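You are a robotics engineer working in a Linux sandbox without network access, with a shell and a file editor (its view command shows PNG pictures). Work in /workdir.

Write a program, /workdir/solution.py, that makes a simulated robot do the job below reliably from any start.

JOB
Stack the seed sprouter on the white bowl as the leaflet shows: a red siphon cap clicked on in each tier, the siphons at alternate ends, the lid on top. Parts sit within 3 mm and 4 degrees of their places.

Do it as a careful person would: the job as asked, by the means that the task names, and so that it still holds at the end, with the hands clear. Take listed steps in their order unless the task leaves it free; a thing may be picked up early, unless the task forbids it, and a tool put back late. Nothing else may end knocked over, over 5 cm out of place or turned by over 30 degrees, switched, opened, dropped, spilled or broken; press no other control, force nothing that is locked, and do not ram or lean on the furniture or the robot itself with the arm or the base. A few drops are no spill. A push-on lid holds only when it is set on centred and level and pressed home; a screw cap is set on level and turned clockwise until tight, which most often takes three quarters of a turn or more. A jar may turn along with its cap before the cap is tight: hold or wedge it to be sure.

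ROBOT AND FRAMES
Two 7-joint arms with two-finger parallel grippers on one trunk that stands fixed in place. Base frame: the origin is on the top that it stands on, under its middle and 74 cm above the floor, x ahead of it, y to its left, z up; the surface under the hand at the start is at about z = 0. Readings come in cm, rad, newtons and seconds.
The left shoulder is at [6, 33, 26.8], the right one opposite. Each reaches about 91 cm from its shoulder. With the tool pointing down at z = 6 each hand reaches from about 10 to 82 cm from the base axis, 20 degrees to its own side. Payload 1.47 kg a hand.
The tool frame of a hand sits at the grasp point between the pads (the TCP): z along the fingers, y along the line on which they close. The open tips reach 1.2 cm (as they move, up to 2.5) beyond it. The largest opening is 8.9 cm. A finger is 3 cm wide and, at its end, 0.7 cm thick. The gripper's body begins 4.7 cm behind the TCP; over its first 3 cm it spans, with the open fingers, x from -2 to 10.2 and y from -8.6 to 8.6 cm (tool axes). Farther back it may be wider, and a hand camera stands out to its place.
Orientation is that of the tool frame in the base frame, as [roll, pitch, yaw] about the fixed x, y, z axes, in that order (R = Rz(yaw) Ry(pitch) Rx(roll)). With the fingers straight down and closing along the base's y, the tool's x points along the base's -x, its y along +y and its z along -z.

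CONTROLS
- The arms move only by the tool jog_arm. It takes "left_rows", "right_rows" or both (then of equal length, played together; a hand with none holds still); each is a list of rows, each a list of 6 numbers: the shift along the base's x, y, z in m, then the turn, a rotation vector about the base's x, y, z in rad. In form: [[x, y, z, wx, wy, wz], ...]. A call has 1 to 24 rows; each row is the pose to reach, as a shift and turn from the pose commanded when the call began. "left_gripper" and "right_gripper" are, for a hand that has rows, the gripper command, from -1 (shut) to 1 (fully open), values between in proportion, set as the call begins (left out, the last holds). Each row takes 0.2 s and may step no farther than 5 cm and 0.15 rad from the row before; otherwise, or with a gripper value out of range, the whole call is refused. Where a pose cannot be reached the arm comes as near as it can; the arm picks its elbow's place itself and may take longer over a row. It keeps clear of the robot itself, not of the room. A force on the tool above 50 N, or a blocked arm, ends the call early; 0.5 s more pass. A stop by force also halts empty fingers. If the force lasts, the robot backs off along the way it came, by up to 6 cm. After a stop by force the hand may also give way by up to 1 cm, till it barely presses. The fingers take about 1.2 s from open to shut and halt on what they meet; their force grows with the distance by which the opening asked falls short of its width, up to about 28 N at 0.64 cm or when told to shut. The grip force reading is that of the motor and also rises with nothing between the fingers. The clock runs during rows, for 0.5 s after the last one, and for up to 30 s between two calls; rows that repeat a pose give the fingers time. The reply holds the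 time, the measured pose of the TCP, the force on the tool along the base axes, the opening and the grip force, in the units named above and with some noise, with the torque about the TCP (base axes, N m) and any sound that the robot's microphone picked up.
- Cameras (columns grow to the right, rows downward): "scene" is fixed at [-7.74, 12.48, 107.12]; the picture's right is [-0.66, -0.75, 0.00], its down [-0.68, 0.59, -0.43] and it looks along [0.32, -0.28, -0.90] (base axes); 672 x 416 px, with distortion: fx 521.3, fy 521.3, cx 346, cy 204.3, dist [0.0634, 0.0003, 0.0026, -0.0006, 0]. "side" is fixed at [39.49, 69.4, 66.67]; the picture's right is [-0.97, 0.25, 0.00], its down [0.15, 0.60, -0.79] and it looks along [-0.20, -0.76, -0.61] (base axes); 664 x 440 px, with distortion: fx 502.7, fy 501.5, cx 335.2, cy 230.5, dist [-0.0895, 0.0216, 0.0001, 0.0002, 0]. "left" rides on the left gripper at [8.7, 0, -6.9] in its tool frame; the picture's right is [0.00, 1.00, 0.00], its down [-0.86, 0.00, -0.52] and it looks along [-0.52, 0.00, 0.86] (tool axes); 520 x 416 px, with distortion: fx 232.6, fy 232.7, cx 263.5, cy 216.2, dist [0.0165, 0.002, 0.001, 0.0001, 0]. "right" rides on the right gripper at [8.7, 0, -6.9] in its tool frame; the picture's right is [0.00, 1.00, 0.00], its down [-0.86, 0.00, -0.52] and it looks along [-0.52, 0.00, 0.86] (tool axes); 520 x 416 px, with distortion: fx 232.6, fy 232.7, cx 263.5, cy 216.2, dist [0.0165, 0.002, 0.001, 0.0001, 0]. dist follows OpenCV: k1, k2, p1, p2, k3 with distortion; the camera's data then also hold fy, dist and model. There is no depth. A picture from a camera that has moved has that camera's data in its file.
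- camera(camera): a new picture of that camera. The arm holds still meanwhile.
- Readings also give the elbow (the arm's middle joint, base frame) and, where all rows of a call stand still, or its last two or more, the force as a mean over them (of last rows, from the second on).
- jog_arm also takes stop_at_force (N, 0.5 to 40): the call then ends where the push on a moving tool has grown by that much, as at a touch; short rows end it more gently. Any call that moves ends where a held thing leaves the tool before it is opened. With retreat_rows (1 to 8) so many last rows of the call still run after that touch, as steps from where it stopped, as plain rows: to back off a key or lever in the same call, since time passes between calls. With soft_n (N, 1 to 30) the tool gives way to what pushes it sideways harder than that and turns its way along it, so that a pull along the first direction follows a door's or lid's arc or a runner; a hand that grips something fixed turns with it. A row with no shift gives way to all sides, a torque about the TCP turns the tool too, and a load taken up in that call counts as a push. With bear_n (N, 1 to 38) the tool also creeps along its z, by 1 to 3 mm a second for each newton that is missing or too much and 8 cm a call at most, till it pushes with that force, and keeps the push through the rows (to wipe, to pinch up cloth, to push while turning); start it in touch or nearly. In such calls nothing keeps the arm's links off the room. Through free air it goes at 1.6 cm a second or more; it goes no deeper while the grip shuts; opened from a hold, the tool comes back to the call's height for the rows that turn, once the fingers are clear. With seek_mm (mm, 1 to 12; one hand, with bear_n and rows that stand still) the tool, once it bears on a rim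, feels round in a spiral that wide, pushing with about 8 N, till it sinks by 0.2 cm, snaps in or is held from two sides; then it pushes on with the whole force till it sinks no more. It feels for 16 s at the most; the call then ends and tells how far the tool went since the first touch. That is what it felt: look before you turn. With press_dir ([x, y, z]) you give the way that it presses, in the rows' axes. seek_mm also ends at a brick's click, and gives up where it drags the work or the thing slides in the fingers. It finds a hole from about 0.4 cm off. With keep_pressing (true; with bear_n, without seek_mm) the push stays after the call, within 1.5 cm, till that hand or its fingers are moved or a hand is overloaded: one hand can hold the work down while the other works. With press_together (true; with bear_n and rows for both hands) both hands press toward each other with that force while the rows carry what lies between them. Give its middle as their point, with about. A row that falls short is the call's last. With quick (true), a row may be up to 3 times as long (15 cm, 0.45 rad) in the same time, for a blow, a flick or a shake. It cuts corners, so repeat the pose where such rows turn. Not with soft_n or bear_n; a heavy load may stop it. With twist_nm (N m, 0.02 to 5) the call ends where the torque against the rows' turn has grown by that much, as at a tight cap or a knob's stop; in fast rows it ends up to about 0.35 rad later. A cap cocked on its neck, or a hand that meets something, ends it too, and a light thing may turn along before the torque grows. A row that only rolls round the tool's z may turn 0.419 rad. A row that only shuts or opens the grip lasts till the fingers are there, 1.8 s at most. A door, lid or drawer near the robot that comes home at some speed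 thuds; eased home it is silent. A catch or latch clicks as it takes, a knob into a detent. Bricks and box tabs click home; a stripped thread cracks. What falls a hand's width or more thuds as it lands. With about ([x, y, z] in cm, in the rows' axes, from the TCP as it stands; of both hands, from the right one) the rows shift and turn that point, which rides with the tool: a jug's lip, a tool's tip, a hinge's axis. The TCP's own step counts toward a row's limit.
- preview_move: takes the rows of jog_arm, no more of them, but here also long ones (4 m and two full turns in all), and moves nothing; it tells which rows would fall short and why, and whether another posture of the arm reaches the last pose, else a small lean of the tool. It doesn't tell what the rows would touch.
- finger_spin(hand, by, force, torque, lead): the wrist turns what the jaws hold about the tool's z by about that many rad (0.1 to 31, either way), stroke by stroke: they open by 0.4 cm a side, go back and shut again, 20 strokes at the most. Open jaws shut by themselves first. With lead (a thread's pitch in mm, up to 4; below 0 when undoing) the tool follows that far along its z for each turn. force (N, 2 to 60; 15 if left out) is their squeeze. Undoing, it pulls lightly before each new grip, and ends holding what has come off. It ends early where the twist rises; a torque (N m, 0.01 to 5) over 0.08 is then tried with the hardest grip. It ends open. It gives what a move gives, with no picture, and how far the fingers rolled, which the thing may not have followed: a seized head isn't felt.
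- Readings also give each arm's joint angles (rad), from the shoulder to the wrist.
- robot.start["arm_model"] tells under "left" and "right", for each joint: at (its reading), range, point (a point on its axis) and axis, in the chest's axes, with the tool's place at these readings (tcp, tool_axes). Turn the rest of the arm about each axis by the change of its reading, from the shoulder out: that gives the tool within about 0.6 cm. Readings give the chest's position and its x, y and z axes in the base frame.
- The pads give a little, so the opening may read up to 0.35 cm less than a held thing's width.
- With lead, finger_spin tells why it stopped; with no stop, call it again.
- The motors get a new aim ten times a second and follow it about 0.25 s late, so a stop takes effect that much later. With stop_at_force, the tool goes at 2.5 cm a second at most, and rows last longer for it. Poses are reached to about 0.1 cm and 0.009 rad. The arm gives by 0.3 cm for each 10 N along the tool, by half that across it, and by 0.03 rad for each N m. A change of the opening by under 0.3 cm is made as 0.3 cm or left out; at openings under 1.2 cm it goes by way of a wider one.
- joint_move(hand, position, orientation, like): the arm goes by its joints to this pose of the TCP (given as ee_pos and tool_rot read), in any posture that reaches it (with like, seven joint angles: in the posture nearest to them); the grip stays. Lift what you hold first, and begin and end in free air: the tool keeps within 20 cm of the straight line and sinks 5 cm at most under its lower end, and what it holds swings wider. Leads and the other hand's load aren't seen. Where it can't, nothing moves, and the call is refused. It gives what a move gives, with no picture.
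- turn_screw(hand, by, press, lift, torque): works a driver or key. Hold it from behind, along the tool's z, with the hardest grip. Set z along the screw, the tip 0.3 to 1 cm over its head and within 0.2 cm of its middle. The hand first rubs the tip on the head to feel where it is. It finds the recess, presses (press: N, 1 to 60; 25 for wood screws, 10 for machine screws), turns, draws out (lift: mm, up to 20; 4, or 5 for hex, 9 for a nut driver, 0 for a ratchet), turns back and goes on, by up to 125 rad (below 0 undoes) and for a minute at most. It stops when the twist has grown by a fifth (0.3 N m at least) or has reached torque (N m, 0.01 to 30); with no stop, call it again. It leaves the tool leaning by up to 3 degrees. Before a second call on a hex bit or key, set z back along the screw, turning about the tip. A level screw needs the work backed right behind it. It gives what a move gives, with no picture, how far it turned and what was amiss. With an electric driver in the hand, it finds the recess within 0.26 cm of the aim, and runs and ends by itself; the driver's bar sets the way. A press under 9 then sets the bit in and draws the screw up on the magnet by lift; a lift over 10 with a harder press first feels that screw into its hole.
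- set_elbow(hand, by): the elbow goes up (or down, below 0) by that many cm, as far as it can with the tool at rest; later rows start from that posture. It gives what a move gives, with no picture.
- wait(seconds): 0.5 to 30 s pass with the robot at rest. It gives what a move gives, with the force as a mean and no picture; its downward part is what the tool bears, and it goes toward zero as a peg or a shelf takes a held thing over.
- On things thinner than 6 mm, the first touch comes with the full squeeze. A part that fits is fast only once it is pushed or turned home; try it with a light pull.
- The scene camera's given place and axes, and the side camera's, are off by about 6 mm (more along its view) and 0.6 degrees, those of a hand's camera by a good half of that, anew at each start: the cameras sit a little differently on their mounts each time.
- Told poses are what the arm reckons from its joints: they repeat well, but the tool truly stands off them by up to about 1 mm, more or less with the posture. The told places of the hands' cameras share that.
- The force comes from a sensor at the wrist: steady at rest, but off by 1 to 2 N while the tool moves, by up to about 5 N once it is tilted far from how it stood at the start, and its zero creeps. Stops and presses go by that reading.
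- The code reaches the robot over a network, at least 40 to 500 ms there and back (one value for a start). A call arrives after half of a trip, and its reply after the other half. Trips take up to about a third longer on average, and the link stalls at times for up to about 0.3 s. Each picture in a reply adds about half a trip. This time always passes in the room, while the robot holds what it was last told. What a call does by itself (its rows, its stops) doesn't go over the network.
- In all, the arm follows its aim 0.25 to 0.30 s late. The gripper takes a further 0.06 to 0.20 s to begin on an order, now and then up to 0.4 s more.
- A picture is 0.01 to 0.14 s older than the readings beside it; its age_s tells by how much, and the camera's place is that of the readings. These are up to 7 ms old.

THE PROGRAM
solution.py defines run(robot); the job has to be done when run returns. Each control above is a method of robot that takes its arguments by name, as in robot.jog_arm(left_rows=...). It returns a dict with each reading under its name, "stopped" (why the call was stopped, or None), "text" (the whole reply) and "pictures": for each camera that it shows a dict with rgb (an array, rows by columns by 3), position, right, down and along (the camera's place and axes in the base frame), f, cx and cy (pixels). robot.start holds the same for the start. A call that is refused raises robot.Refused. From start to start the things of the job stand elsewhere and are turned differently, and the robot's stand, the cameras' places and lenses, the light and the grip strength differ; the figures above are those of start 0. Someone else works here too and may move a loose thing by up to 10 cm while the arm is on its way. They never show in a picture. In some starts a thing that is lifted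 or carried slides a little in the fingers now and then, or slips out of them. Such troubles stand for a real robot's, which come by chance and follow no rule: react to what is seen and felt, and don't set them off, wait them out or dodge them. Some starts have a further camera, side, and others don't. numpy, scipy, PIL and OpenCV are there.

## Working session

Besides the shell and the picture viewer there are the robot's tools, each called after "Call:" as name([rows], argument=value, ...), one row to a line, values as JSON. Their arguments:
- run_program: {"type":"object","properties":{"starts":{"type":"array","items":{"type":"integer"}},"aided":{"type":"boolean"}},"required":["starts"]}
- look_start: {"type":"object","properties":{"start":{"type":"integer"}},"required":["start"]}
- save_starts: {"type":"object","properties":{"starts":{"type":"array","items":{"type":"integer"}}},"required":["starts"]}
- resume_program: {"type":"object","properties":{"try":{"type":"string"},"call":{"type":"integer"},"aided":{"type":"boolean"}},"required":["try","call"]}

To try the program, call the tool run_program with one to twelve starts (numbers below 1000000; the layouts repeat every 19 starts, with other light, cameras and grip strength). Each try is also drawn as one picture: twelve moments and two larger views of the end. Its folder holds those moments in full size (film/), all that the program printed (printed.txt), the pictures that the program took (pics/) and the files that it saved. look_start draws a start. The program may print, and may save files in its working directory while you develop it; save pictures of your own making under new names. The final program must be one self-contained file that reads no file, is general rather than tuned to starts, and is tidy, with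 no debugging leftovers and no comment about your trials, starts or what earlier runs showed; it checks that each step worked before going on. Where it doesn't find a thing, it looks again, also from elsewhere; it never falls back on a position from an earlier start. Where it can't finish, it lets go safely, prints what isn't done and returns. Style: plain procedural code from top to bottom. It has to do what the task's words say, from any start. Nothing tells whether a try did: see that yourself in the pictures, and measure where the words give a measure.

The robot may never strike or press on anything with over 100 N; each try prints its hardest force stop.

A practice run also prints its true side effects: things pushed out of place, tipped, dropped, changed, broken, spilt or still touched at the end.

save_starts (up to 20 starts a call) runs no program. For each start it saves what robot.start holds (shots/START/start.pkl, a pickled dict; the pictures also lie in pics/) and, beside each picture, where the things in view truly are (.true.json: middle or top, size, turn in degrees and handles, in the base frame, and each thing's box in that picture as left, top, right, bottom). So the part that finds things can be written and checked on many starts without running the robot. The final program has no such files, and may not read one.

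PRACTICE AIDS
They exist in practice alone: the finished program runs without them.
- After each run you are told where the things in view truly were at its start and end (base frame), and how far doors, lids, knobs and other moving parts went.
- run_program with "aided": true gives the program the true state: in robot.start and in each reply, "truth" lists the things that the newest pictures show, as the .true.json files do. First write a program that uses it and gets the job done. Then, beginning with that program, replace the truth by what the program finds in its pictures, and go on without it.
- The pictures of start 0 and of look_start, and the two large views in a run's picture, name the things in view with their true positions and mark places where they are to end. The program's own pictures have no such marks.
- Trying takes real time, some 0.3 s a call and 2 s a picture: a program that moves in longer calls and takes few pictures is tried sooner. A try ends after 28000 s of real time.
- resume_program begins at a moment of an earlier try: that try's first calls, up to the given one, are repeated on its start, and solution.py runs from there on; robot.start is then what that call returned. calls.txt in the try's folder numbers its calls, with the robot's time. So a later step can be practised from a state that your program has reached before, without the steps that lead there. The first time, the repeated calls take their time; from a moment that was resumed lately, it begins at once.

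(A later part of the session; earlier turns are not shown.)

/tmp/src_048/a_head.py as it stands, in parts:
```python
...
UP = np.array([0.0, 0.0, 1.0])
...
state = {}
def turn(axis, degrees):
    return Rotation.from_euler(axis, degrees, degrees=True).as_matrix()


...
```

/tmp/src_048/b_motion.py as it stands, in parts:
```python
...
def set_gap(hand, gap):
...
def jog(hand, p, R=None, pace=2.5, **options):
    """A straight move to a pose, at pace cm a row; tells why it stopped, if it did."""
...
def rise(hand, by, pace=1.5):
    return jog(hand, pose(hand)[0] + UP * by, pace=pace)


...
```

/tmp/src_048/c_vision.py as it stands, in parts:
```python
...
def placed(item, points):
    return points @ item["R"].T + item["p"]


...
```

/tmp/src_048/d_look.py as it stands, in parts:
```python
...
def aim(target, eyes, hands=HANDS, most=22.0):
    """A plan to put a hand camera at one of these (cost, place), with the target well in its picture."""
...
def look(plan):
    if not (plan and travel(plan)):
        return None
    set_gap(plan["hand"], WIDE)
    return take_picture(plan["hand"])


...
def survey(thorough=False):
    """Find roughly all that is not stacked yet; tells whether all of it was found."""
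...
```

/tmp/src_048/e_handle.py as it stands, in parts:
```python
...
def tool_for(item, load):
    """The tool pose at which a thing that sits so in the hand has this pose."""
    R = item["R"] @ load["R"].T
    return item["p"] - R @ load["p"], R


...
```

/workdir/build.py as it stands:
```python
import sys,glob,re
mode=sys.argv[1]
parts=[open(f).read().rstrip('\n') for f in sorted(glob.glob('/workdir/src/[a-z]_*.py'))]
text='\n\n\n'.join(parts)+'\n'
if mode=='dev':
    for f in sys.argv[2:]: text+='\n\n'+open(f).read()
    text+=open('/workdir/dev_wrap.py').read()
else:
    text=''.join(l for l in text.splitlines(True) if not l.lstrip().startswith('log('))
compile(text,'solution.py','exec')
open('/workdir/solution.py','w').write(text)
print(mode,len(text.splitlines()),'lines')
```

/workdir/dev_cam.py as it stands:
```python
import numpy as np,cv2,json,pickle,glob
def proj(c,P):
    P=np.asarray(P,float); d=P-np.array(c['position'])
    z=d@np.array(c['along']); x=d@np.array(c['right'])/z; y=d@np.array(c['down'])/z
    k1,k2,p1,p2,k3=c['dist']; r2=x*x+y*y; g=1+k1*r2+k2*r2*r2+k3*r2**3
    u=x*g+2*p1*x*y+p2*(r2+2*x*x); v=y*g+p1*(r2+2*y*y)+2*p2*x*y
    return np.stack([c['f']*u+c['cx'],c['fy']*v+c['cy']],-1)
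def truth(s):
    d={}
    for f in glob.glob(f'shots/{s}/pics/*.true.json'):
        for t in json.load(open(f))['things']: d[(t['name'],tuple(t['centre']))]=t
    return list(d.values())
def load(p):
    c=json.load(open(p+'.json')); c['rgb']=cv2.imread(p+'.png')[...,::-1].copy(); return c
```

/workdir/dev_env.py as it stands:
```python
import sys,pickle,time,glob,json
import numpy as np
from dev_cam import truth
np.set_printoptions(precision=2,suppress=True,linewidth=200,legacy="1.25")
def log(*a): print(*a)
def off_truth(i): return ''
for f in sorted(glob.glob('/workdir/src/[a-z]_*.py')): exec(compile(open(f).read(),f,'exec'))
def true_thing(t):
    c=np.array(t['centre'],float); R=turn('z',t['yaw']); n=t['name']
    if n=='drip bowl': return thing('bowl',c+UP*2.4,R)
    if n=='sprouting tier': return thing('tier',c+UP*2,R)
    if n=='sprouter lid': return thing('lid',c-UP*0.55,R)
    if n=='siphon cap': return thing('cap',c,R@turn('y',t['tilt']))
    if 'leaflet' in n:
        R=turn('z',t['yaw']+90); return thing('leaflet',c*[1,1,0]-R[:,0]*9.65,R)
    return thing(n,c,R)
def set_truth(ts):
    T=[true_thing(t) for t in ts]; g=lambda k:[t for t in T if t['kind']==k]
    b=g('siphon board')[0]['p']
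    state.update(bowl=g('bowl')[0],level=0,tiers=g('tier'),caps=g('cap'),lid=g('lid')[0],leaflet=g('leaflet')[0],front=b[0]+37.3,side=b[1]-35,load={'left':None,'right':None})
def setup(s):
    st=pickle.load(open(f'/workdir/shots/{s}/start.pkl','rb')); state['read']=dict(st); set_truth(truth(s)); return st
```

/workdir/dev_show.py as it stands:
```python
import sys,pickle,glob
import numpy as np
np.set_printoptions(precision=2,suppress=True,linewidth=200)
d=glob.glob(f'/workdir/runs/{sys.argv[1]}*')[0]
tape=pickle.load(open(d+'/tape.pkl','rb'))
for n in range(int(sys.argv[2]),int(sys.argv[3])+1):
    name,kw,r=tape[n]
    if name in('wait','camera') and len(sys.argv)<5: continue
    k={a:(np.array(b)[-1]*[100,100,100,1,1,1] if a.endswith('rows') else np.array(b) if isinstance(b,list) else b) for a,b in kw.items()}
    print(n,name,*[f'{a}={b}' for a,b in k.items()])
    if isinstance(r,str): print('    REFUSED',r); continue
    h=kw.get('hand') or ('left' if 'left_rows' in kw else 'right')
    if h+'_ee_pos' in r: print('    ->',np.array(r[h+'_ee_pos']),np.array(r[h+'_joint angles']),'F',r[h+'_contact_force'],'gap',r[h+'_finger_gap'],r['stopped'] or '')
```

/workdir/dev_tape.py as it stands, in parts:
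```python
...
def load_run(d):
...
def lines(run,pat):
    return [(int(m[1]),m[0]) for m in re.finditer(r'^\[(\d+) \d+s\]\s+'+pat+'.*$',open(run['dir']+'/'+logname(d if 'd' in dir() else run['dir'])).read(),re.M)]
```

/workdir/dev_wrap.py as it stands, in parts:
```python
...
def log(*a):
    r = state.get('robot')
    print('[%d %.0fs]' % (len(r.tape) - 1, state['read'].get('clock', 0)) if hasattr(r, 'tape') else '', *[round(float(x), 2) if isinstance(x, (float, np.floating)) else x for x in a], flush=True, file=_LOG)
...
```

```bash
cd /workdir; grep -n "stack \[\|on stack\|pull\|nest\|STEP\|grip\|cap plan" runs/048_start5051/log.txt | head -16 | cut -c1-200; python dev_show.py 048_start5051 100 125 | cut -c1-200 | head -40
```

```text
1:[0 0s] STEP get_ready 0 level 0
23:[53 70s] STEP stack_tier 0 level 0
26:[58 81s]   grip ('left', 0.9669698312734705, array([2.  , 4.86, 0.45]), array([ 0.97,  0.5 , -0.  ,  1.71, -0.  ,  0.93,  0.94]))
30:[76 110s]    stack [35.84 -2.29  4.89] -108.9 shift [-0.02  0.    0.07] found 0.95 0.05 tilt 0.03 
33:[87 122s]   nest -0.12 [0.05, 0.02, 0.01]
34:[90 125s]   pull 0.0 [ 0.01  0.07 -0.1 ] [0.9 0.4 2.5]
35:[96 133s]   on stack tier [-0.02 -0.   -0.12] yaw 0.3 tilt 0.12 found 1.0 0.04 
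37:[96 133s] STEP fit_siphon 0 level 1
43:[112 150s]   cap plan ('left', 14.3, -30, array([ 0.  , -0.  ,  2.55]), array([ 0.84,  0.26, -0.48]), array([ 1.23,  0.3 ,  0.08,  2.1 , -0.66,  0.97, -0.92]))
52:[143 191s]   cap plan ('left', 3.0, 50, array([ 0.15, -0.  ,  2.7 ]), array([ 0.77,  0.  , -0.64]), array([ 1.54,  0.56, -0.48,  1.92, -0.83,  0.45, -1.43]))
62:[173 231s]   cap plan ('left', 0.87, None, array([0. , 0. , 2.3]), array([ 0.,  0., -1.]), array([ 0.99,  0.69,  0.  ,  1.43, -0.  ,  1.01, -1.89]))
66:[189 252s]    stack [36.09 -2.26  8.22] -107.13 shift [0.25 0.01 0.05] found 0.98 0.02 tilt 0.02 
70:[208 274s]    stack [36.09 -2.3   8.23] -107.18 shift [-0.   -0.03  0.01] found 0.89 0.02 tilt 0.03 
81:[227 300s]    stack [36.11 -2.33  8.18] -106.97 shift [ 0.02 -0.03 -0.05] found 1.0 0.02 tilt 0.02 
83:[227 300s] STEP stack_tier 0 level 1
86:[230 303s]   grip ('left', 0.5865601794318174, array([2.  , 4.86, 0.45]), array([ 0.56, -0.  , -0.  ,  2.41, -0.  ,  0.73, -2.59]))
100 jog_arm left_rows=[0. 0. 2. 0. 0. 0.]
    -> [ 35.67 -14.23  13.99] [ 0.91  0.47  0.05  1.66  0.16  1.14 -2.27] F [0.1, 0.2, -0.3] gap 8.87 
101 joint_move hand=left position=[29.58 -9.1  10.82] like=[ 0.93  0.28  0.06  2.04  0.19  0.95 -2.27] orientation=[-3.14 -0.21 -3.14]
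    -> [29.61 -9.09 10.87] [ 0.91  0.27  0.08  2.05  0.19  0.94 -2.27] F [0.4, -0.1, -0.3] gap 8.87 
104 jog_arm left_rows=[0. 0. 2. 0. 0. 0.]
    -> [29.58 -9.04 12.84] [ 0.91  0.24  0.08  2.03  0.19  0.99 -2.26] F [0.0, -0.2, 0.0] gap 8.87 
105 joint_move hand=left position=[28.95 -8.97 12.48] like=[1.07 0.24 0.   2.03 0.   0.99 0.02] orientation=[ 3.14  0.12 -1.05]
    -> [28.96 -9.   12.44] [ 1.08  0.24 -0.01  2.03  0.01  0.99  0.01] F [0.1, 0.7, 0.1] gap 8.87 
106 joint_move hand=left position=[ 29.57 -10.1   11.46] like=[1.07 0.31 0.   1.96 0.   1.01 0.02] orientation=[ 3.14  0.14 -1.05]
    -> [ 29.52 -10.1   11.41] [ 1.08  0.31 -0.01  1.97  0.01  1.01  0.02] F [-0.1, 0.1, 0.2] gap 8.87 
109 jog_arm left_rows=[0. 0. 2. 0. 0. 0.]
    -> [ 29.51 -10.09  13.48] [ 1.07  0.27 -0.01  1.95  0.01  1.06  0.02] F [-0.1, 0.1, -0.1] gap 8.87 
110 joint_move hand=left position=[27.7  -9.65 10.97] like=[ 1.2   0.2  -0.05  2.16 -0.18  0.81 -1.34] orientation=[-3.14  0.14 -2.62]
    -> [27.69 -9.6  10.99] [ 1.11  0.2   0.04  2.16 -0.2   0.81 -1.33] F [0.0, 0.2, 0.3] gap 8.87 
113 joint_move hand=left position=[27.74 -9.56  9.61] like=[ 1.23  0.3   0.08  2.1  -0.66  0.97 -0.92] orientation=[-3.14  0.52 -2.67]
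    -> [27.75 -9.56  9.68] [ 1.2   0.3   0.11  2.09 -0.67  0.98 -0.92] F [0.0, 0.8, 0.4] gap 8.87 
114 jog_arm left_rows=[0. 0. 0. 0. 0. 0.] left_gripper=-0.1685393258426966
    -> [27.73 -9.56  9.64] [ 1.2   0.3   0.11  2.09 -0.67  0.98 -0.92] F [-0.2, 0.7, 0.7] gap 3.67 
117 jog_arm left_rows=[ 0.03 -0.03  0.   -0.   -0.   -0.01]
    -> [27.73 -9.58  9.64] [ 1.2   0.3   0.11  2.1  -0.68  0.97 -0.91] F [-0.1, 1.0, 0.1] gap 3.67 
118 jog_arm left_rows=[ 0.03 -0.01  0.    0.    0.01  0.  ]
    -> [27.76 -9.57  9.64] [ 1.19  0.3   0.11  2.1  -0.67  0.98 -0.93] F [0.0, 0.5, 0.3] gap 3.67 
119 jog_arm left_rows=[ 0.   -0.02  0.   -0.   -0.01  0.  ]
    -> [27.74 -9.58  9.63] [ 1.2   0.3   0.11  2.1  -0.68  0.98 -0.91] F [0.1, 0.6, 0.6] gap 3.67 
120 jog_arm left_rows=[ 0.02 -0.01 -5.23  0.    0.01 -0.  ] stop_at_force=4.5
    -> [27.8  -9.6   4.32] [ 1.2   0.42  0.09  2.1  -0.74  0.89 -0.83] F [0.0, 0.7, 0.6] gap 3.67 
121 jog_arm left_rows=[-0.04  0.01 -1.12 -0.   -0.    0.  ] stop_at_force=3.5
    -> [27.79 -9.61  3.27] [ 1.2   0.44  0.09  2.1  -0.76  0.87 -0.81] F [0.6, 0.5, 0.8] gap 3.67 
122 jog_arm left_rows=[0. 0. 0. 0. 0. 0.] left_gripper=-1.0
    -> [27.72 -9.64  3.28] [ 1.2   0.44  0.09  2.1  -0.76  0.87 -0.81] F [-1.4, 0.3, 1.1] gap 1.73 
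123 jog_arm left_rows=[0. 0. 1. 0. 0. 0.]
    -> [27.81 -9.66  4.22] [ 1.19  0.42  0.1   2.1  -0.74  0.88 -0.83] F [0.8, 0.6, 0.4] gap 1.73 
124 jog_arm left_rows=[0.   0.   3.17 0.   0.   0.  ]
    -> [27.81 -9.58  7.43] [ 1.18  0.35  0.12  2.1  -0.7   0.94 -0.88] F [0.1, 0.8, 0.2] gap 1.73 
125 jog_arm left_rows=[0. 0. 2. 0. 0. 0.]
    -> [27.78 -9.59  9.41] [ 1.18  0.31  0.13  2.1  -0.68  0.98 -0.92] F [0.1, 0.4, 0.3] gap 1.73 
```

```bash
cd /workdir; cat > /tmp/t.py <<'E'
import glob,re,pickle,numpy as np
from scipy.spatial.transform import Rotation
np.set_printoptions(precision=1,suppress=True)
tot=0
for d in sorted(glob.glob('runs/0[2-9]*')):
    try: L=open(d+'/log.txt').read().splitlines(); tape=pickle.load(open(d+'/tape.pkl','rb'))
    except OSError: continue
    tot+=1; step=None; stack=None; load=None
    for l in L:
        m=re.match(r'\[(\d+) (\d+)s\]',l)
        if not m: continue
        n=int(m[1])
        if 'STEP' in l: step=l.split()[3]; level=int(l.split()[-1])
        k=re.search(r'  stack \[(.*?)\] (\S+)',l) or re.search(r'   bowl \[(.*?)\] (\S+)',l)
        if k: stack=(np.array([float(x) for x in k[1].split()]),float(k[2]))
        k=re.search(r'shut \S+ \[.*?\] \[(.*?)\]',l)
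        if k: load=np.array([float(x) for x in k[1].split()]); n0=n; t0=int(m[2])
        if 'left the tool' in l and step=='stack_tier':
            h='left' if '(left' in l else 'right'; r=tape[n][2]
            R=Rotation.from_euler('xyz',r[h+'_tool_rot']).as_matrix(); c=np.array(r[h+'_ee_pos'])+R@load
            S=Rotation.from_euler('z',stack[1],degrees=True).as_matrix(); v=(c-stack[0])@S
            print(d[5:],'lvl',level,tape[n][0],'calls',n-n0,'t',int(m[2])-t0,'rel',v[:2],'z',round(c[2]-4,1))
print(tot)
E
python /tmp/t.py
```

```text
025_start102 lvl 2 jog_arm calls 2 t 2 rel [36.1  1.2] z 6.6
025_start106 lvl 1 jog_arm calls 2 t 1 rel [-17.3  -1. ] z 6.5
025_start108 lvl 1 jog_arm calls 2 t 1 rel [10.8 14.7] z 6.6
025_start108 lvl 2 joint_move calls 3 t 3 rel [ -9.  -18.1] z 11.0
027_start132 lvl 2 joint_move calls 3 t 3 rel [-13.5  -1.5] z 16.2
027_start134 lvl 0 jog_arm calls 2 t 2 rel [-13.7 -11.4] z 6.5
028_start132 lvl 1 jog_arm calls 2 t 1 rel [16.7 -3.2] z 6.7
028_start140 lvl 0 joint_move calls 3 t 3 rel [0.6 8.3] z 8.5
030_start152 lvl 0 jog_arm calls 2 t 1 rel [  3.5 -19.3] z 6.8
030_start152 lvl 2 joint_move calls 3 t 3 rel [15.7 31.3] z 6.7
031_start164 lvl 2 jog_arm calls 2 t 2 rel [-10.3  30.5] z 6.8
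032_start171 lvl 2 joint_move calls 3 t 3 rel [ 7.2 15.7] z 12.4
032_start173 lvl 2 joint_move calls 3 t 3 rel [-17.8 -10.5] z 11.7
032_start173 lvl 2 joint_move calls 3 t 3 rel [-13.1   1. ] z 13.9
033_start183 lvl 2 jog_arm calls 2 t 2 rel [-10.4  30.5] z 6.7
033_start190 lvl 2 jog_arm calls 2 t 2 rel [16. 31.] z 6.8
034_start197 lvl 2 jog_arm calls 2 t 2 rel [36.2  1.5] z 6.7
035_start204 lvl 1 joint_move calls 3 t 3 rel [10.9  4.8] z 10.4
037_start221 lvl 1 joint_move calls 3 t 3 rel [-3.  -6.7] z 10.8
038_start224 lvl 2 joint_move calls 3 t 4 rel [27.1 -0.5] z 9.0
038_start233 lvl 2 joint_move calls 3 t 3 rel [ 25.2 -16.2] z 9.1
039_start245 lvl 2 joint_move calls 3 t 3 rel [16.8 12.3] z 12.5
040_start1007 lvl 2 joint_move calls 3 t 3 rel [11.9 22.4] z 9.9
044_start5023 lvl 2 joint_move calls 3 t 2 rel [35.9  1.1] z 6.7
044_start5023 lvl 2 jog_arm calls 2 t 1 rel [34.7  0.5] z 6.7
044_start5024 lvl 2 joint_move calls 3 t 4 rel [  1.3 -10.4] z 15.0
044_start5030 lvl 2 joint_move calls 3 t 4 rel [-15.1 -16.8] z 12.0
044_start5030 lvl 2 joint_move calls 3 t 4 rel [ -3.7 -17.4] z 12.5
044_start5047 lvl 1 jog_arm calls 2 t 2 rel [  5.8 -15.1] z 6.7
235
```

```bash
cd /workdir; cat > ex_tumble.py <<'E'
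# dev only: let a tier fall over the stack's edge
_bring = bring_to_stack
_F = {"done": False}
class _Stop(BaseException): pass
def bring_to_stack(hand):
    load = state["load"][hand]
    rng = np.random.default_rng(int(abs(state["first"]["p"][:2] @ [1000, 37])))
    level = rng.choice([0, 1, 1, 2])
    if _F["done"] or load["kind"] != "tier" or state["level"] != level:
        return _bring(hand)
    seat = _bring(hand)
    if seat is None: return None
    _F["done"] = True
    src = (state["taken"]["p"] - seat["p"]) @ seat["R"]
    if rng.random() < 0.7: off = np.array([rng.uniform(-3, 3), np.sign(src[1]) * rng.uniform(6, 8.5), 0])
    else: off = np.array([np.sign(src[0]) * rng.uniform(9, 12), rng.uniform(-2, 2), 0])
    goal = {"p": placed(seat, off) + UP * 3.5, "R": turn("z", rng.uniform(-20, 20)) @ seat["R"]}
    jog(hand, *tool_for(goal, state["load"][hand]), pace=1.5)
    set_gap(hand, 2.5); state["load"][hand] = None; rise(hand, 8)
    log("FAULT drop", off, "level", level); print("FAULT at call", len(state["robot"].tape) - 1, off, "level", level)
    return None
E
cat > ex_views.py <<'E'
def look_again(kind, attempt, _old=look_again):
    if not _F["done"]: return _old(kind, attempt)
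    base = state["bowl"]["p"] * [1, 1, 0]
    for heading in range(0, 360, 60):
        way = turn("z", heading)[:, 0]
        v = look(aim(base + 6 * way, [((20 - out) / 4 + up / 4, base + out * way + UP * (32 + up)) for out in (20, 15, 10, 5) for up in (0, 5)]))
        log("VIEW", heading, v is not None)
    survey()
    raise RuntimeError("stop")
E
python build.py dev ex_tumble.py ex_views.py
```

```text
dev 2178 lines
```

Call:
run_program(starts=[0,1,2,3,4,5,6,7,8,9], aided=true)

```text
start 0: the program ran to its end; ended at 186 s after 119 calls; force stops 0; side effects: none; picture: runs/049_start0/film.png
truly, at the start (base frame, cm): drip bowl middle [23.4, -9.1, 2.4], turned -172.0 degrees; sprouting tier middle [25.7, 9.5, 2.9], turned -138.0 degrees; sprouting tier middle [34.5, 24.0, 2.9], turned -13.0 degrees; sprouting tier middle [29.9, -27.8, 2.9], turned 0.0 degrees; sprouter lid middle [36.8, -45.2, 2.4], turned -164.0 degrees; siphon cap middle [17.7, -28.4, 2.0], turned -90.0 degrees; siphon cap middle [19.1, -32.2, 1.8], turned 22.0 degrees; siphon cap middle [16.7, -36.2, 1.8], turned 101.0 degrees; sprouter leaflet middle [51.9, -10.0, 13.3], turned -93.0 degrees; siphon board middle [26.9, -34.4, 0.5], turned -90.0 degrees; tray board middle [27.7, 14.5, 0.5], turned -102.0 degrees
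truly, at the end (base frame, cm): drip bowl middle [23.4, -9.1, 2.4], turned -172.0 degrees; sprouting tier middle [25.7, 9.5, 2.9], turned -138.0 degrees; sprouting tier middle [34.5, 24.0, 2.9], turned -13.0 degrees; sprouting tier middle [22.0, -20.5, 4.4], turned 170.0 degrees; sprouter lid middle [36.8, -45.2, 2.4], turned -164.0 degrees; siphon cap middle [17.7, -28.4, 2.0], turned -90.0 degrees; siphon cap middle [19.1, -32.4, 1.7], turned -66.0 degrees; siphon cap middle [16.9, -36.1, 1.7], turned 16.0 degrees; siphon board middle [26.9, -34.4, 0.5], turned -90.0 degrees; sprouter leaflet middle [51.9, -10.0, 13.3], turned -93.0 degrees; tray board middle [27.7, 14.5, 0.5], turned -102.0 degrees
FAULT at call 90 [2.69 8.25 0.  ] level 0
Traceback (most recent call last):
  File "solution.py", line 2174, in run
    try: _run(rec)
         ~~~~^^^^^
  File "solution.py", line 2088, in run
    while steps and persist(*steps[0][1:]):
                    ~~~~~~~^^^^^^^^^^^^^^^
  File "solution.py", line 1999, in persist
    if succeeds(step, attempt) or succeeds(look_again, kind, attempt):
                                  ~~~~~~~~^^^^^^^^^^^^^^^^^^^^^^^^^^^
  File "solution.py", line 1989, in succeeds
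    return action(*arguments)
  File "solution.py", line 2126, in look_again
    raise RuntimeError("stop")
RuntimeError: stop

cpu 4.0

start 1: the program ran to its end; ended at 414 s after 271 calls; force stops 0; side effects: none; picture: runs/049_start1/film.png
truly, at the start (base frame, cm): drip bowl middle [32.2, 5.1, 2.4], turned -122.0 degrees; sprouting tier middle [34.6, 23.4, 2.9], turned -3.0 degrees; sprouting tier middle [35.3, 36.6, 2.9], turned -3.0 degrees; sprouting tier middle [34.9, -12.8, 2.9], turned 0.0 degrees; sprouter lid middle [40.2, -32.6, 2.3], turned 108.0 degrees; siphon cap middle [22.9, -10.1, 1.8], turned -130.0 degrees; siphon cap middle [22.7, -19.4, 2.0], turned -90.0 degrees; siphon cap middle [26.9, -23.8, 1.8], turned -1.0 degrees; siphon board middle [31.9, -19.4, 0.5], turned -90.0 degrees; tray board middle [35.0, 30.0, 0.5], turned -93.0 degrees; sprouter leaflet middle [57.8, 2.5, 13.3], turned -88.0 degrees
truly, at the end (base frame, cm): drip bowl middle [32.3, 5.1, 2.4], turned -122.0 degrees; sprouting tier middle [22.5, 10.2, 2.0], turned 60.0 degrees; sprouting tier middle [35.3, 36.6, 2.9], turned -3.0 degrees; sprouting tier middle [32.3, 5.0, 6.2], turned -122.0 degrees; sprouter lid middle [40.2, -32.6, 2.3], turned 108.0 degrees; siphon cap middle [29.7, 1.0, 6.1], turned 53.0 degrees; siphon cap middle [22.7, -19.4, 2.0], turned -90.0 degrees; siphon cap middle [26.9, -23.6, 1.7], turned 86.0 degrees; tray board middle [35.0, 30.0, 0.5], turned -93.0 degrees; siphon board middle [31.9, -19.4, 0.5], turned -90.0 degrees
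FAULT at call 246 [0.92 8.39 0.  ] level 1
Traceback (most recent call last):
  File "solution.py", line 2174, in run
    try: _run(rec)
         ~~~~^^^^^
  File "solution.py", line 2088, in run
    while steps and persist(*steps[0][1:]):
                    ~~~~~~~^^^^^^^^^^^^^^^
  File "solution.py", line 1999, in persist
    if succeeds(step, attempt) or succeeds(look_again, kind, attempt):
                                  ~~~~~~~~^^^^^^^^^^^^^^^^^^^^^^^^^^^
  File "solution.py", line 1989, in succeeds
    return action(*arguments)
  File "solution.py", line 2126, in look_again
    raise RuntimeError("stop")
RuntimeError: stop

cpu 10.6

start 2: the program ran to its end; ended at 344 s after 232 calls; force stops 0; side effects: none; picture: runs/049_start2/film.png
truly, at the start (base frame, cm): drip bowl middle [40.4, -4.9, 2.4], turned 72.0 degrees; sprouting tier middle [36.6, 13.7, 2.9], turned 0.0 degrees; sprouting tier middle [32.2, 28.8, 2.9], turned 46.0 degrees; sprouting tier middle [39.9, -22.8, 2.9], turned 0.0 degrees; sprouter lid middle [43.1, -39.7, 2.4], turned 108.0 degrees; siphon cap middle [29.3, -24.1, 1.8], turned 12.0 degrees; siphon cap middle [28.1, -32.3, 1.8], turned -153.0 degrees; siphon cap middle [22.8, -35.8, 1.1], turned -156.0 degrees; siphon board middle [36.9, -29.4, 0.5], turned -90.0 degrees; sprouter leaflet middle [62.0, -8.0, 13.3], turned -88.0 degrees; tray board middle [36.6, 20.3, 0.5], turned -90.0 degrees
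truly, at the end (base frame, cm): drip bowl middle [40.4, -4.9, 2.4], turned 72.0 degrees; sprouting tier middle [46.6, 10.3, 2.8], turned -98.0 degrees; sprouting tier middle [32.2, 28.8, 2.9], turned 46.0 degrees; sprouting tier middle [40.3, -4.9, 6.2], turned 71.0 degrees; sprouter lid middle [43.1, -39.7, 2.4], turned 108.0 degrees; siphon cap middle [41.9, -0.4, 6.1], turned -114.0 degrees; siphon cap middle [28.2, -32.5, 1.7], turned -64.0 degrees; siphon cap middle [22.8, -35.8, 1.1], turned -156.0 degrees; siphon board middle [36.9, -29.4, 0.5], turned -90.0 degrees; tray board middle [36.6, 20.3, 0.5], turned -90.0 degrees
FAULT at call 206 [-11.15   1.77   0.  ] level 1
Traceback (most recent call last):
  File "solution.py", line 2174, in run
    try: _run(rec)
         ~~~~^^^^^
  File "solution.py", line 2088, in run
    while steps and persist(*steps[0][1:]):
                    ~~~~~~~^^^^^^^^^^^^^^^
  File "solution.py", line 1999, in persist
    if succeeds(step, attempt) or succeeds(look_again, kind, attempt):
                                  ~~~~~~~~^^^^^^^^^^^^^^^^^^^^^^^^^^^
  File "solution.py", line 1989, in succeeds
    return action(*arguments)
  File "solution.py", line 2126, in look_again
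    raise RuntimeError("stop")
RuntimeError: stop

cpu 7.2

start 3: the program ran to its end; ended at 511 s after 344 calls; force stops 0; side effects: none; picture: runs/049_start3/film.png
truly, at the start (base frame, cm): drip bowl middle [38.8, -7.0, 2.4], turned -170.0 degrees; sprouting tier middle [34.8, 10.2, 2.9], turned -8.0 degrees; sprouting tier middle [36.9, 30.9, 2.9], turned -105.0 degrees; sprouting tier middle [39.9, -22.8, 2.9], turned 0.0 degrees; sprouter lid middle [43.2, -41.3, 2.4], turned -57.0 degrees; siphon cap middle [29.0, -20.4, 1.8], turned 62.0 degrees; siphon cap middle [27.7, -29.4, 2.0], turned -90.0 degrees; siphon cap middle [20.6, -35.3, 0.9], turned 68.0 degrees; sprouter leaflet middle [62.8, -2.1, 13.3], turned -90.0 degrees; siphon board middle [36.9, -29.4, 0.5], turned -90.0 degrees; tray board middle [37.8, 19.9, 0.5], turned -93.0 degrees
truly, at the end (base frame, cm): drip bowl middle [38.8, -7.0, 2.4], turned -170.0 degrees; sprouting tier middle [39.7, 3.7, 4.4], turned -3.0 degrees; sprouting tier middle [36.9, 30.9, 2.9], turned -105.0 degrees; sprouting tier middle [38.8, -7.1, 6.2], turned -170.0 degrees; sprouter lid middle [43.2, -41.3, 2.4], turned -57.0 degrees; siphon cap middle [34.1, -7.9, 6.1], turned -17.0 degrees; siphon cap middle [27.7, -29.4, 2.0], turned -90.0 degrees; siphon cap middle [20.6, -35.3, 0.9], turned 68.0 degrees; siphon board middle [36.9, -29.4, 0.5], turned -90.0 degrees; tray board middle [37.8, 20.0, 0.5], turned -93.0 degrees
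FAULT at call 318 [2.1  6.71 0.  ] level 1
Traceback (most recent call last):
  File "solution.py", line 2174, in run
    try: _run(rec)
         ~~~~^^^^^
  File "solution.py", line 2088, in run
    while steps and persist(*steps[0][1:]):
                    ~~~~~~~^^^^^^^^^^^^^^^
  File "solution.py", line 1999, in persist
    if succeeds(step, attempt) or succeeds(look_again, kind, attempt):
                                  ~~~~~~~~^^^^^^^^^^^^^^^^^^^^^^^^^^^
  File "solution.py", line 1989, in succeeds
    return action(*arguments)
  File "solution.py", line 2126, in look_again
    raise RuntimeError("stop")
RuntimeError: stop

cpu 16.6

start 4: the program ran to its end; ended at 209 s after 130 calls; force stops 0; side effects: none; picture: runs/049_start4/film.png
truly, at the start (base frame, cm): drip bowl middle [33.4, 5.2, 2.4], turned 113.0 degrees; sprouting tier middle [37.0, 22.6, 2.9], turned -2.0 degrees; sprouting tier middle [41.7, 40.7, 2.9], turned 73.0 degrees; sprouting tier middle [39.9, -12.8, 2.9], turned 0.0 degrees; sprouter lid middle [42.6, -28.3, 2.4], turned -82.0 degrees; siphon cap middle [27.6, -9.3, 1.8], turned -87.0 degrees; siphon cap middle [29.5, -17.8, 1.8], turned -26.0 degrees; siphon cap middle [23.1, -21.6, 1.1], turned -171.0 degrees; siphon board middle [36.9, -19.4, 0.5], turned -90.0 degrees; tray board middle [37.3, 29.2, 0.5], turned -92.0 degrees; sprouter leaflet middle [62.5, 13.1, 13.3], turned -92.0 degrees
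truly, at the end (base frame, cm): drip bowl middle [33.4, 5.2, 2.4], turned 113.0 degrees; sprouting tier middle [37.0, 22.6, 2.9], turned -2.0 degrees; sprouting tier middle [41.7, 40.7, 2.9], turned 73.0 degrees; sprouting tier middle [24.0, 1.9, 3.8], turned 113.0 degrees; sprouter lid middle [42.6, -28.3, 2.4], turned -82.0 degrees; siphon cap middle [27.8, -9.3, 1.7], turned -2.0 degrees; siphon cap middle [29.5, -17.7, 1.7], turned 61.0 degrees; siphon cap middle [23.1, -21.6, 1.1], turned -171.0 degrees; tray board middle [37.3, 29.2, 0.5], turned -92.0 degrees; siphon board middle [36.9, -19.4, 0.5], turned -90.0 degrees; sprouter leaflet middle [62.5, 13.1, 13.3], turned -92.0 degrees
FAULT at call 98 [1.32 7.93 0.  ] level 0
Traceback (most recent call last):
  File "solution.py", line 2174, in run
    try: _run(rec)
         ~~~~^^^^^
  File "solution.py", line 2088, in run
    while steps and persist(*steps[0][1:]):
                    ~~~~~~~^^^^^^^^^^^^^^^
  File "solution.py", line 1999, in persist
    if succeeds(step, attempt) or succeeds(look_again, kind, attempt):
                                  ~~~~~~~~^^^^^^^^^^^^^^^^^^^^^^^^^^^
  File "solution.py", line 1989, in succeeds
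    return action(*arguments)
  File "solution.py", line 2126, in look_again
    raise RuntimeError("stop")
RuntimeError: stop

cpu 3.7

start 5: the program ran to its end; ended at 282 s after 217 calls; force stops 0; side effects: none; picture: runs/049_start5/film.png
truly, at the start (base frame, cm): drip bowl middle [36.8, 4.9, 2.4], turned -73.0 degrees; sprouting tier middle [33.8, 25.0, 2.9], turned 169.0 degrees; sprouting tier middle [44.7, 39.6, 2.9], turned 170.0 degrees; sprouting tier middle [39.9, -12.8, 2.9], turned 0.0 degrees; sprouter lid middle [42.4, -30.6, 2.4], turned 69.0 degrees; siphon cap middle [27.7, -13.4, 2.0], turned -90.0 degrees; siphon cap middle [30.8, -20.3, 1.8], turned 79.0 degrees; siphon cap middle [22.1, -29.7, 0.8], turned 57.0 degrees; sprouter leaflet middle [63.2, 1.0, 13.3], turned -91.0 degrees; siphon board middle [36.9, -19.4, 0.5], turned -90.0 degrees; tray board middle [39.0, 30.6, 0.5], turned -100.0 degrees
truly, at the end (base frame, cm): drip bowl middle [36.7, 4.9, 2.4], turned -73.0 degrees; sprouting tier middle [47.9, 4.1, 2.0], turned 98.0 degrees; sprouting tier middle [44.7, 39.6, 2.9], turned 170.0 degrees; sprouting tier middle [36.7, 4.9, 6.2], turned -73.0 degrees; sprouter lid middle [42.4, -30.6, 2.4], turned 69.0 degrees; siphon cap middle [38.1, 0.3, 6.1], turned -123.0 degrees; siphon cap middle [31.0, -20.2, 1.7], turned 44.0 degrees; siphon cap middle [22.1, -29.7, 0.8], turned 57.0 degrees; tray board middle [39.0, 30.6, 0.5], turned -100.0 degrees; siphon board middle [36.9, -19.4, 0.5], turned -90.0 degrees
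FAULT at call 192 [-2.4 -6.3  0. ] level 1
Traceback (most recent call last):
  File "solution.py", line 2174, in run
    try: _run(rec)
         ~~~~^^^^^
  File "solution.py", line 2088, in run
    while steps and persist(*steps[0][1:]):
                    ~~~~~~~^^^^^^^^^^^^^^^
  File "solution.py", line 1999, in persist
    if succeeds(step, attempt) or succeeds(look_again, kind, attempt):
                                  ~~~~~~~~^^^^^^^^^^^^^^^^^^^^^^^^^^^
  File "solution.py", line 1989, in succeeds
    return action(*arguments)
  File "solution.py", line 2126, in look_again
    raise RuntimeError("stop")
RuntimeError: stop

cpu 5.3

start 6: the program ran to its end; ended at 364 s after 229 calls; force stops 0; side effects: none; picture: runs/049_start6/film.png
truly, at the start (base frame, cm): drip bowl middle [33.2, -3.4, 2.4], turned -72.0 degrees; sprouting tier middle [32.0, 18.6, 2.9], turned 10.0 degrees; sprouting tier middle [33.2, 30.3, 2.9], turned 10.0 degrees; sprouting tier middle [39.0, -22.3, 2.9], turned 6.0 degrees; sprouter lid middle [38.7, -42.0, 2.3], turned -16.0 degrees; siphon cap middle [28.9, -23.3, 1.8], turned 41.0 degrees; siphon cap middle [28.0, -29.0, 1.8], turned 22.0 degrees; siphon cap middle [19.5, -39.4, 0.9], turned -34.0 degrees; siphon board middle [36.6, -29.2, 0.5], turned -84.0 degrees; sprouter leaflet middle [62.2, -0.7, 13.3], turned -93.0 degrees; tray board middle [34.4, 23.8, 0.5], turned -80.0 degrees
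truly, at the end (base frame, cm): drip bowl middle [33.2, -3.4, 2.4], turned -73.0 degrees; sprouting tier middle [41.7, -1.5, 5.1], turned 108.0 degrees; sprouting tier middle [33.2, 30.3, 2.9], turned 10.0 degrees; sprouting tier middle [33.2, -3.5, 6.2], turned -72.0 degrees; sprouter lid middle [38.7, -42.0, 2.3], turned -16.0 degrees; siphon cap middle [34.6, -8.1, 6.1], turned -71.0 degrees; siphon cap middle [28.2, -28.9, 1.7], turned 18.0 degrees; siphon cap middle [19.5, -39.4, 0.9], turned -34.0 degrees; siphon board middle [36.6, -29.2, 0.5], turned -84.0 degrees; tray board middle [34.4, 23.8, 0.5], turned -80.0 degrees
FAULT at call 204 [-2.57 -7.44  0.  ] level 1
Traceback (most recent call last):
  File "solution.py", line 2174, in run
    try: _run(rec)
         ~~~~^^^^^
  File "solution.py", line 2088, in run
    while steps and persist(*steps[0][1:]):
                    ~~~~~~~^^^^^^^^^^^^^^^
  File "solution.py", line 1999, in persist
    if succeeds(step, attempt) or succeeds(look_again, kind, attempt):
                                  ~~~~~~~~^^^^^^^^^^^^^^^^^^^^^^^^^^^
  File "solution.py", line 1989, in succeeds
    return action(*arguments)
  File "solution.py", line 2126, in look_again
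    raise RuntimeError("stop")
RuntimeError: stop

cpu 7.4

start 7: the program ran to its end; ended at 502 s after 326 calls; force stops 0; side effects: none; picture: runs/049_start7/film.png
truly, at the start (base frame, cm): drip bowl middle [34.5, -4.8, 2.4], turned -89.0 degrees; sprouting tier middle [38.2, 12.4, 2.9], turned 25.0 degrees; sprouting tier middle [32.4, 31.3, 2.9], turned 33.0 degrees; sprouting tier middle [39.9, -22.4, 2.9], turned 2.0 degrees; sprouter lid middle [40.7, -44.1, 2.1], turned -36.0 degrees; siphon cap middle [29.0, -17.5, 1.7], turned 67.0 degrees; siphon cap middle [27.9, -29.3, 2.0], turned -88.0 degrees; siphon cap middle [21.7, -36.1, 0.9], turned 56.0 degrees; sprouter leaflet middle [62.7, 0.7, 13.3], turned -90.0 degrees; siphon board middle [37.1, -29.0, 0.5], turned -88.0 degrees; tray board middle [34.9, 20.0, 0.5], turned -86.0 degrees
truly, at the end (base frame, cm): drip bowl middle [34.5, -4.8, 2.4], turned -89.0 degrees; sprouting tier middle [34.6, -4.8, 9.6], turned 91.0 degrees; sprouting tier middle [24.2, -4.2, 2.0], turned -88.0 degrees; sprouting tier middle [34.6, -4.7, 6.2], turned -88.0 degrees; sprouter lid middle [40.7, -44.2, 2.1], turned -37.0 degrees; siphon cap middle [34.7, -9.5, 6.1], turned -64.0 degrees; siphon cap middle [34.5, 0.0, 9.5], turned -58.0 degrees; siphon cap middle [21.7, -36.1, 0.9], turned 56.0 degrees; siphon board middle [37.1, -29.0, 0.5], turned -88.0 degrees; tray board middle [34.9, 20.0, 0.5], turned -86.0 degrees
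FAULT at call 300 [-1.09 -8.    0.  ] level 2
Traceback (most recent call last):
  File "solution.py", line 2174, in run
    try: _run(rec)
         ~~~~^^^^^
  File "solution.py", line 2088, in run
    while steps and persist(*steps[0][1:]):
                    ~~~~~~~^^^^^^^^^^^^^^^
  File "solution.py", line 1999, in persist
    if succeeds(step, attempt) or succeeds(look_again, kind, attempt):
                                  ~~~~~~~~^^^^^^^^^^^^^^^^^^^^^^^^^^^
  File "solution.py", line 1989, in succeeds
    return action(*arguments)
  File "solution.py", line 2126, in look_again
    raise RuntimeError("stop")
RuntimeError: stop

cpu 10.0

start 8: the program ran to its end; ended at 233 s after 154 calls; force stops 0; side effects: none; picture: runs/049_start8/film.png
truly, at the start (base frame, cm): drip bowl middle [26.4, 11.2, 2.4], turned -37.0 degrees; sprouting tier middle [26.9, 28.0, 2.9], turned 0.0 degrees; sprouting tier middle [30.4, 46.3, 2.9], turned -162.0 degrees; sprouting tier middle [30.0, -7.1, 2.9], turned 0.0 degrees; sprouter lid middle [29.6, -23.4, 2.4], turned -55.0 degrees; siphon cap middle [19.3, -1.8, 1.8], turned 57.0 degrees; siphon cap middle [17.8, -13.7, 2.0], turned -90.0 degrees; siphon cap middle [10.7, -23.7, 0.9], turned 44.0 degrees; sprouter leaflet middle [51.0, 11.7, 13.3], turned -92.0 degrees; siphon board middle [27.0, -13.7, 0.5], turned -90.0 degrees; tray board middle [26.9, 34.6, 0.5], turned -90.0 degrees
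truly, at the end (base frame, cm): drip bowl middle [26.4, 11.2, 2.4], turned -37.0 degrees; sprouting tier middle [26.9, 28.0, 2.9], turned 0.0 degrees; sprouting tier middle [30.4, 46.3, 2.9], turned -162.0 degrees; sprouting tier middle [35.3, 6.3, 5.6], turned -2.0 degrees; sprouter lid middle [29.6, -23.4, 2.4], turned -55.0 degrees; siphon cap middle [19.4, -1.9, 1.7], turned -32.0 degrees; siphon cap middle [17.8, -13.7, 2.0], turned -90.0 degrees; siphon cap middle [10.7, -23.7, 0.9], turned 44.0 degrees; tray board middle [26.9, 34.6, 0.5], turned -90.0 degrees; sprouter leaflet middle [51.0, 11.7, 13.3], turned -92.0 degrees; siphon board middle [27.0, -13.7, 0.5], turned -90.0 degrees
FAULT at call 113 [10.73  0.93  0.  ] level 0
Traceback (most recent call last):
  File "solution.py", line 2174, in run
    try: _run(rec)
         ~~~~^^^^^
  File "solution.py", line 2088, in run
    while steps and persist(*steps[0][1:]):
                    ~~~~~~~^^^^^^^^^^^^^^^
  File "solution.py", line 1999, in persist
    if succeeds(step, attempt) or succeeds(look_again, kind, attempt):
                                  ~~~~~~~~^^^^^^^^^^^^^^^^^^^^^^^^^^^
  File "solution.py", line 1989, in succeeds
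    return action(*arguments)
  File "solution.py", line 2126, in look_again
    raise RuntimeError("stop")
RuntimeError: stop

cpu 4.0

start 9: the program ran to its end; ended at 333 s after 229 calls; force stops 0; side effects: none; picture: runs/049_start9/film.png
truly, at the start (base frame, cm): drip bowl middle [33.0, -4.8, 2.4], turned -54.0 degrees; sprouting tier middle [36.6, 12.5, 2.9], turned -2.0 degrees; sprouting tier middle [45.4, 27.3, 2.9], turned 72.0 degrees; sprouting tier middle [39.9, -22.8, 2.9], turned 0.0 degrees; sprouter lid middle [37.8, -40.4, 2.4], turned -156.0 degrees; siphon cap middle [29.7, -20.1, 1.8], turned -38.0 degrees; siphon cap middle [30.0, -28.4, 1.8], turned 63.0 degrees; siphon cap middle [19.0, -36.2, 0.9], turned -165.0 degrees; tray board middle [36.8, 19.1, 0.5], turned -92.0 degrees; sprouter leaflet middle [61.3, -8.2, 13.3], turned -88.0 degrees; siphon board middle [36.9, -29.4, 0.5], turned -90.0 degrees
truly, at the end (base frame, cm): drip bowl middle [32.9, -4.8, 2.4], turned -54.0 degrees; sprouting tier middle [43.3, -1.6, 2.2], turned 127.0 degrees; sprouting tier middle [45.4, 27.3, 2.9], turned 72.0 degrees; sprouting tier middle [32.9, -4.8, 6.2], turned -54.0 degrees; sprouter lid middle [37.8, -40.4, 2.4], turned -156.0 degrees; siphon cap middle [35.7, -8.7, 6.1], turned 63.0 degrees; siphon cap middle [30.1, -28.5, 1.7], turned -25.0 degrees; siphon cap middle [19.0, -36.2, 0.9], turned -165.0 degrees; siphon board middle [36.9, -29.4, 0.5], turned -90.0 degrees; tray board middle [36.8, 19.1, 0.5], turned -92.0 degrees
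FAULT at call 203 [-1.96 -8.11  0.  ] level 1
Traceback (most recent call last):
  File "solution.py", line 2174, in run
    try: _run(rec)
         ~~~~^^^^^
  File "solution.py", line 2088, in run
    while steps and persist(*steps[0][1:]):
                    ~~~~~~~^^^^^^^^^^^^^^^
  File "solution.py", line 1999, in persist
    if succeeds(step, attempt) or succeeds(look_again, kind, attempt):
                                  ~~~~~~~~^^^^^^^^^^^^^^^^^^^^^^^^^^^
  File "solution.py", line 1989, in succeeds
    return action(*arguments)
  File "solution.py", line 2126, in look_again
    raise RuntimeError("stop")
RuntimeError: stop

cpu 7.3
```

```bash
cd /workdir; cat > /tmp/t.py <<'E'
from dev_tape import *
import dev_env; dev_env.log=lambda *a:None
rows=[]
for s in range(10):
    run=load_run('049_start%d'%s); ns=[n for n,_ in lines(run,'VIEW')]
    T=[t for n in sorted(run['shots'])[-4:] for t in run['shots'][n]['truth'] if t['name']=='sprouting tier']
    print(s,len(set(ns)),{(tuple(t['centre']),t['yaw'],t['tilt']) for t in T if t['tilt']>1},[l[l.index('survey'):][:230] for _,l in lines(run,'survey')][-1].replace('array','').replace(' ',''))
    if s in (0,3,4,6,8,9):
        vs=[cv2.imread(run['shots'][n]['file']) for n in ns if n in run['shots']]
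        rows.append(np.hstack([cv2.resize(v[40:340,100:420],(213,200)) for v in (vs*2)[:6]]))
cv2.imwrite('v/p.png',np.vstack(rows))
E
PYTHONPATH=.:$PYTHONPATH python /tmp/t.py
```

```text
0 6 {((22.0, -20.5, 4.4), 170.0, 21)} survey('lid',([36.8,-45.1,1.8]),0.99)('tier',([34.4,23.7,4.9]),0.9)('tier',([25.6,9.3,4.9]),0.81)('tier',([21.2,-20.7,4.9]),0.66)('tier',([36.8,-44.3,4.9]),0.65)('tier
1 6 set() survey('lid',([40.,-32.5,1.8]),0.99)('tier',([35.6,36.7,4.9]),0.78)('tier',([22.4,10.3,4.9]),0.73)('tier',([40.,-32.5,4.9]),0.64)('tier',([6.,-32.9,4.9]),0.45)('tie
2 6 {((46.6, 10.3, 2.8), -98.0, 9)} survey('lid',([43.2,-39.7,1.8]),0.99)('tier',([32.,28.7,4.9]),0.82)('tier',([43.2,-39.3,4.9]),0.66)('tier',([46.4,10.7,4.9]),0.64)('tier',([40.,-6.1,4.9]),0.45)('tier',
3 6 {((39.7, 3.7, 4.4), -3.0, 41)} survey('lid',([43.2,-41.1,1.8]),0.98)('tier',([37.2,30.9,4.9]),0.86)('tier',([40.,4.5,4.9]),0.7)('tier',([43.2,-40.7,4.9]),0.65)('tier',([38.4,-8.7,4.9]),0.42)('tier',
4 6 {((24.0, 1.9, 3.8), 113.0, 27)} survey('lid',([42.8,-28.3,1.8]),0.98)('tier',([37.2,22.5,4.9]),0.9)('tier',([42.,40.9,4.9]),0.85)('tier',([23.6,1.7,4.9]),0.68)('tier',([42.8,-28.3,4.9]),0.65)('tier',
5 6 set() survey('lid',([42.4,-30.7,1.8]),0.97)('tier',([45.2,39.7,4.9]),0.87)('tier',([42.,-30.7,4.9]),0.61)('tier',([47.6,5.3,4.9]),0.47)('tier',([36.,6.5,4.9]),0.42)('tier',
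6 6 {((41.7, -1.5, 5.1), 108.0, 64)} survey('lid',([38.4,-41.5,1.8]),0.97)('tier',([33.2,30.1,4.9]),0.82)('tier',([38.4,-41.1,4.9]),0.67)('tier',([40.8,-1.5,4.9]),0.51)('tier',([32.,-1.5,4.9]),0.39)('tier',
7 6 set() survey('lid',([40.8,-43.9,1.8]),0.99)('tier',([40.8,-43.5,4.9]),0.64)('tier',([24.,-2.7,4.9]),0.54)('tier',([32.8,0.1,4.9]),0.43)('tier',([6.,-32.7,4.9]),0.4)('tier
8 6 {((35.3, 6.3, 5.6), -2.0, 30)} survey('lid',([29.6,-23.3,1.8]),0.95)('tier',([26.4,28.3,4.9]),0.88)('tier',([30.,47.1,4.9]),0.69)('tier',([30.,-22.5,4.9]),0.56)('tier',([6.,-32.9,4.9]),0.45)('tie
9 6 set() survey('lid',([38.,-40.5,1.8]),1.0)('tier',([45.6,27.1,4.9]),0.92)('tier',([38.,-40.1,4.9]),0.67)('tier',([43.2,-1.3,4.9]),0.59)('tier',([6.,-32.9,4.9]),0.39)('tier
```

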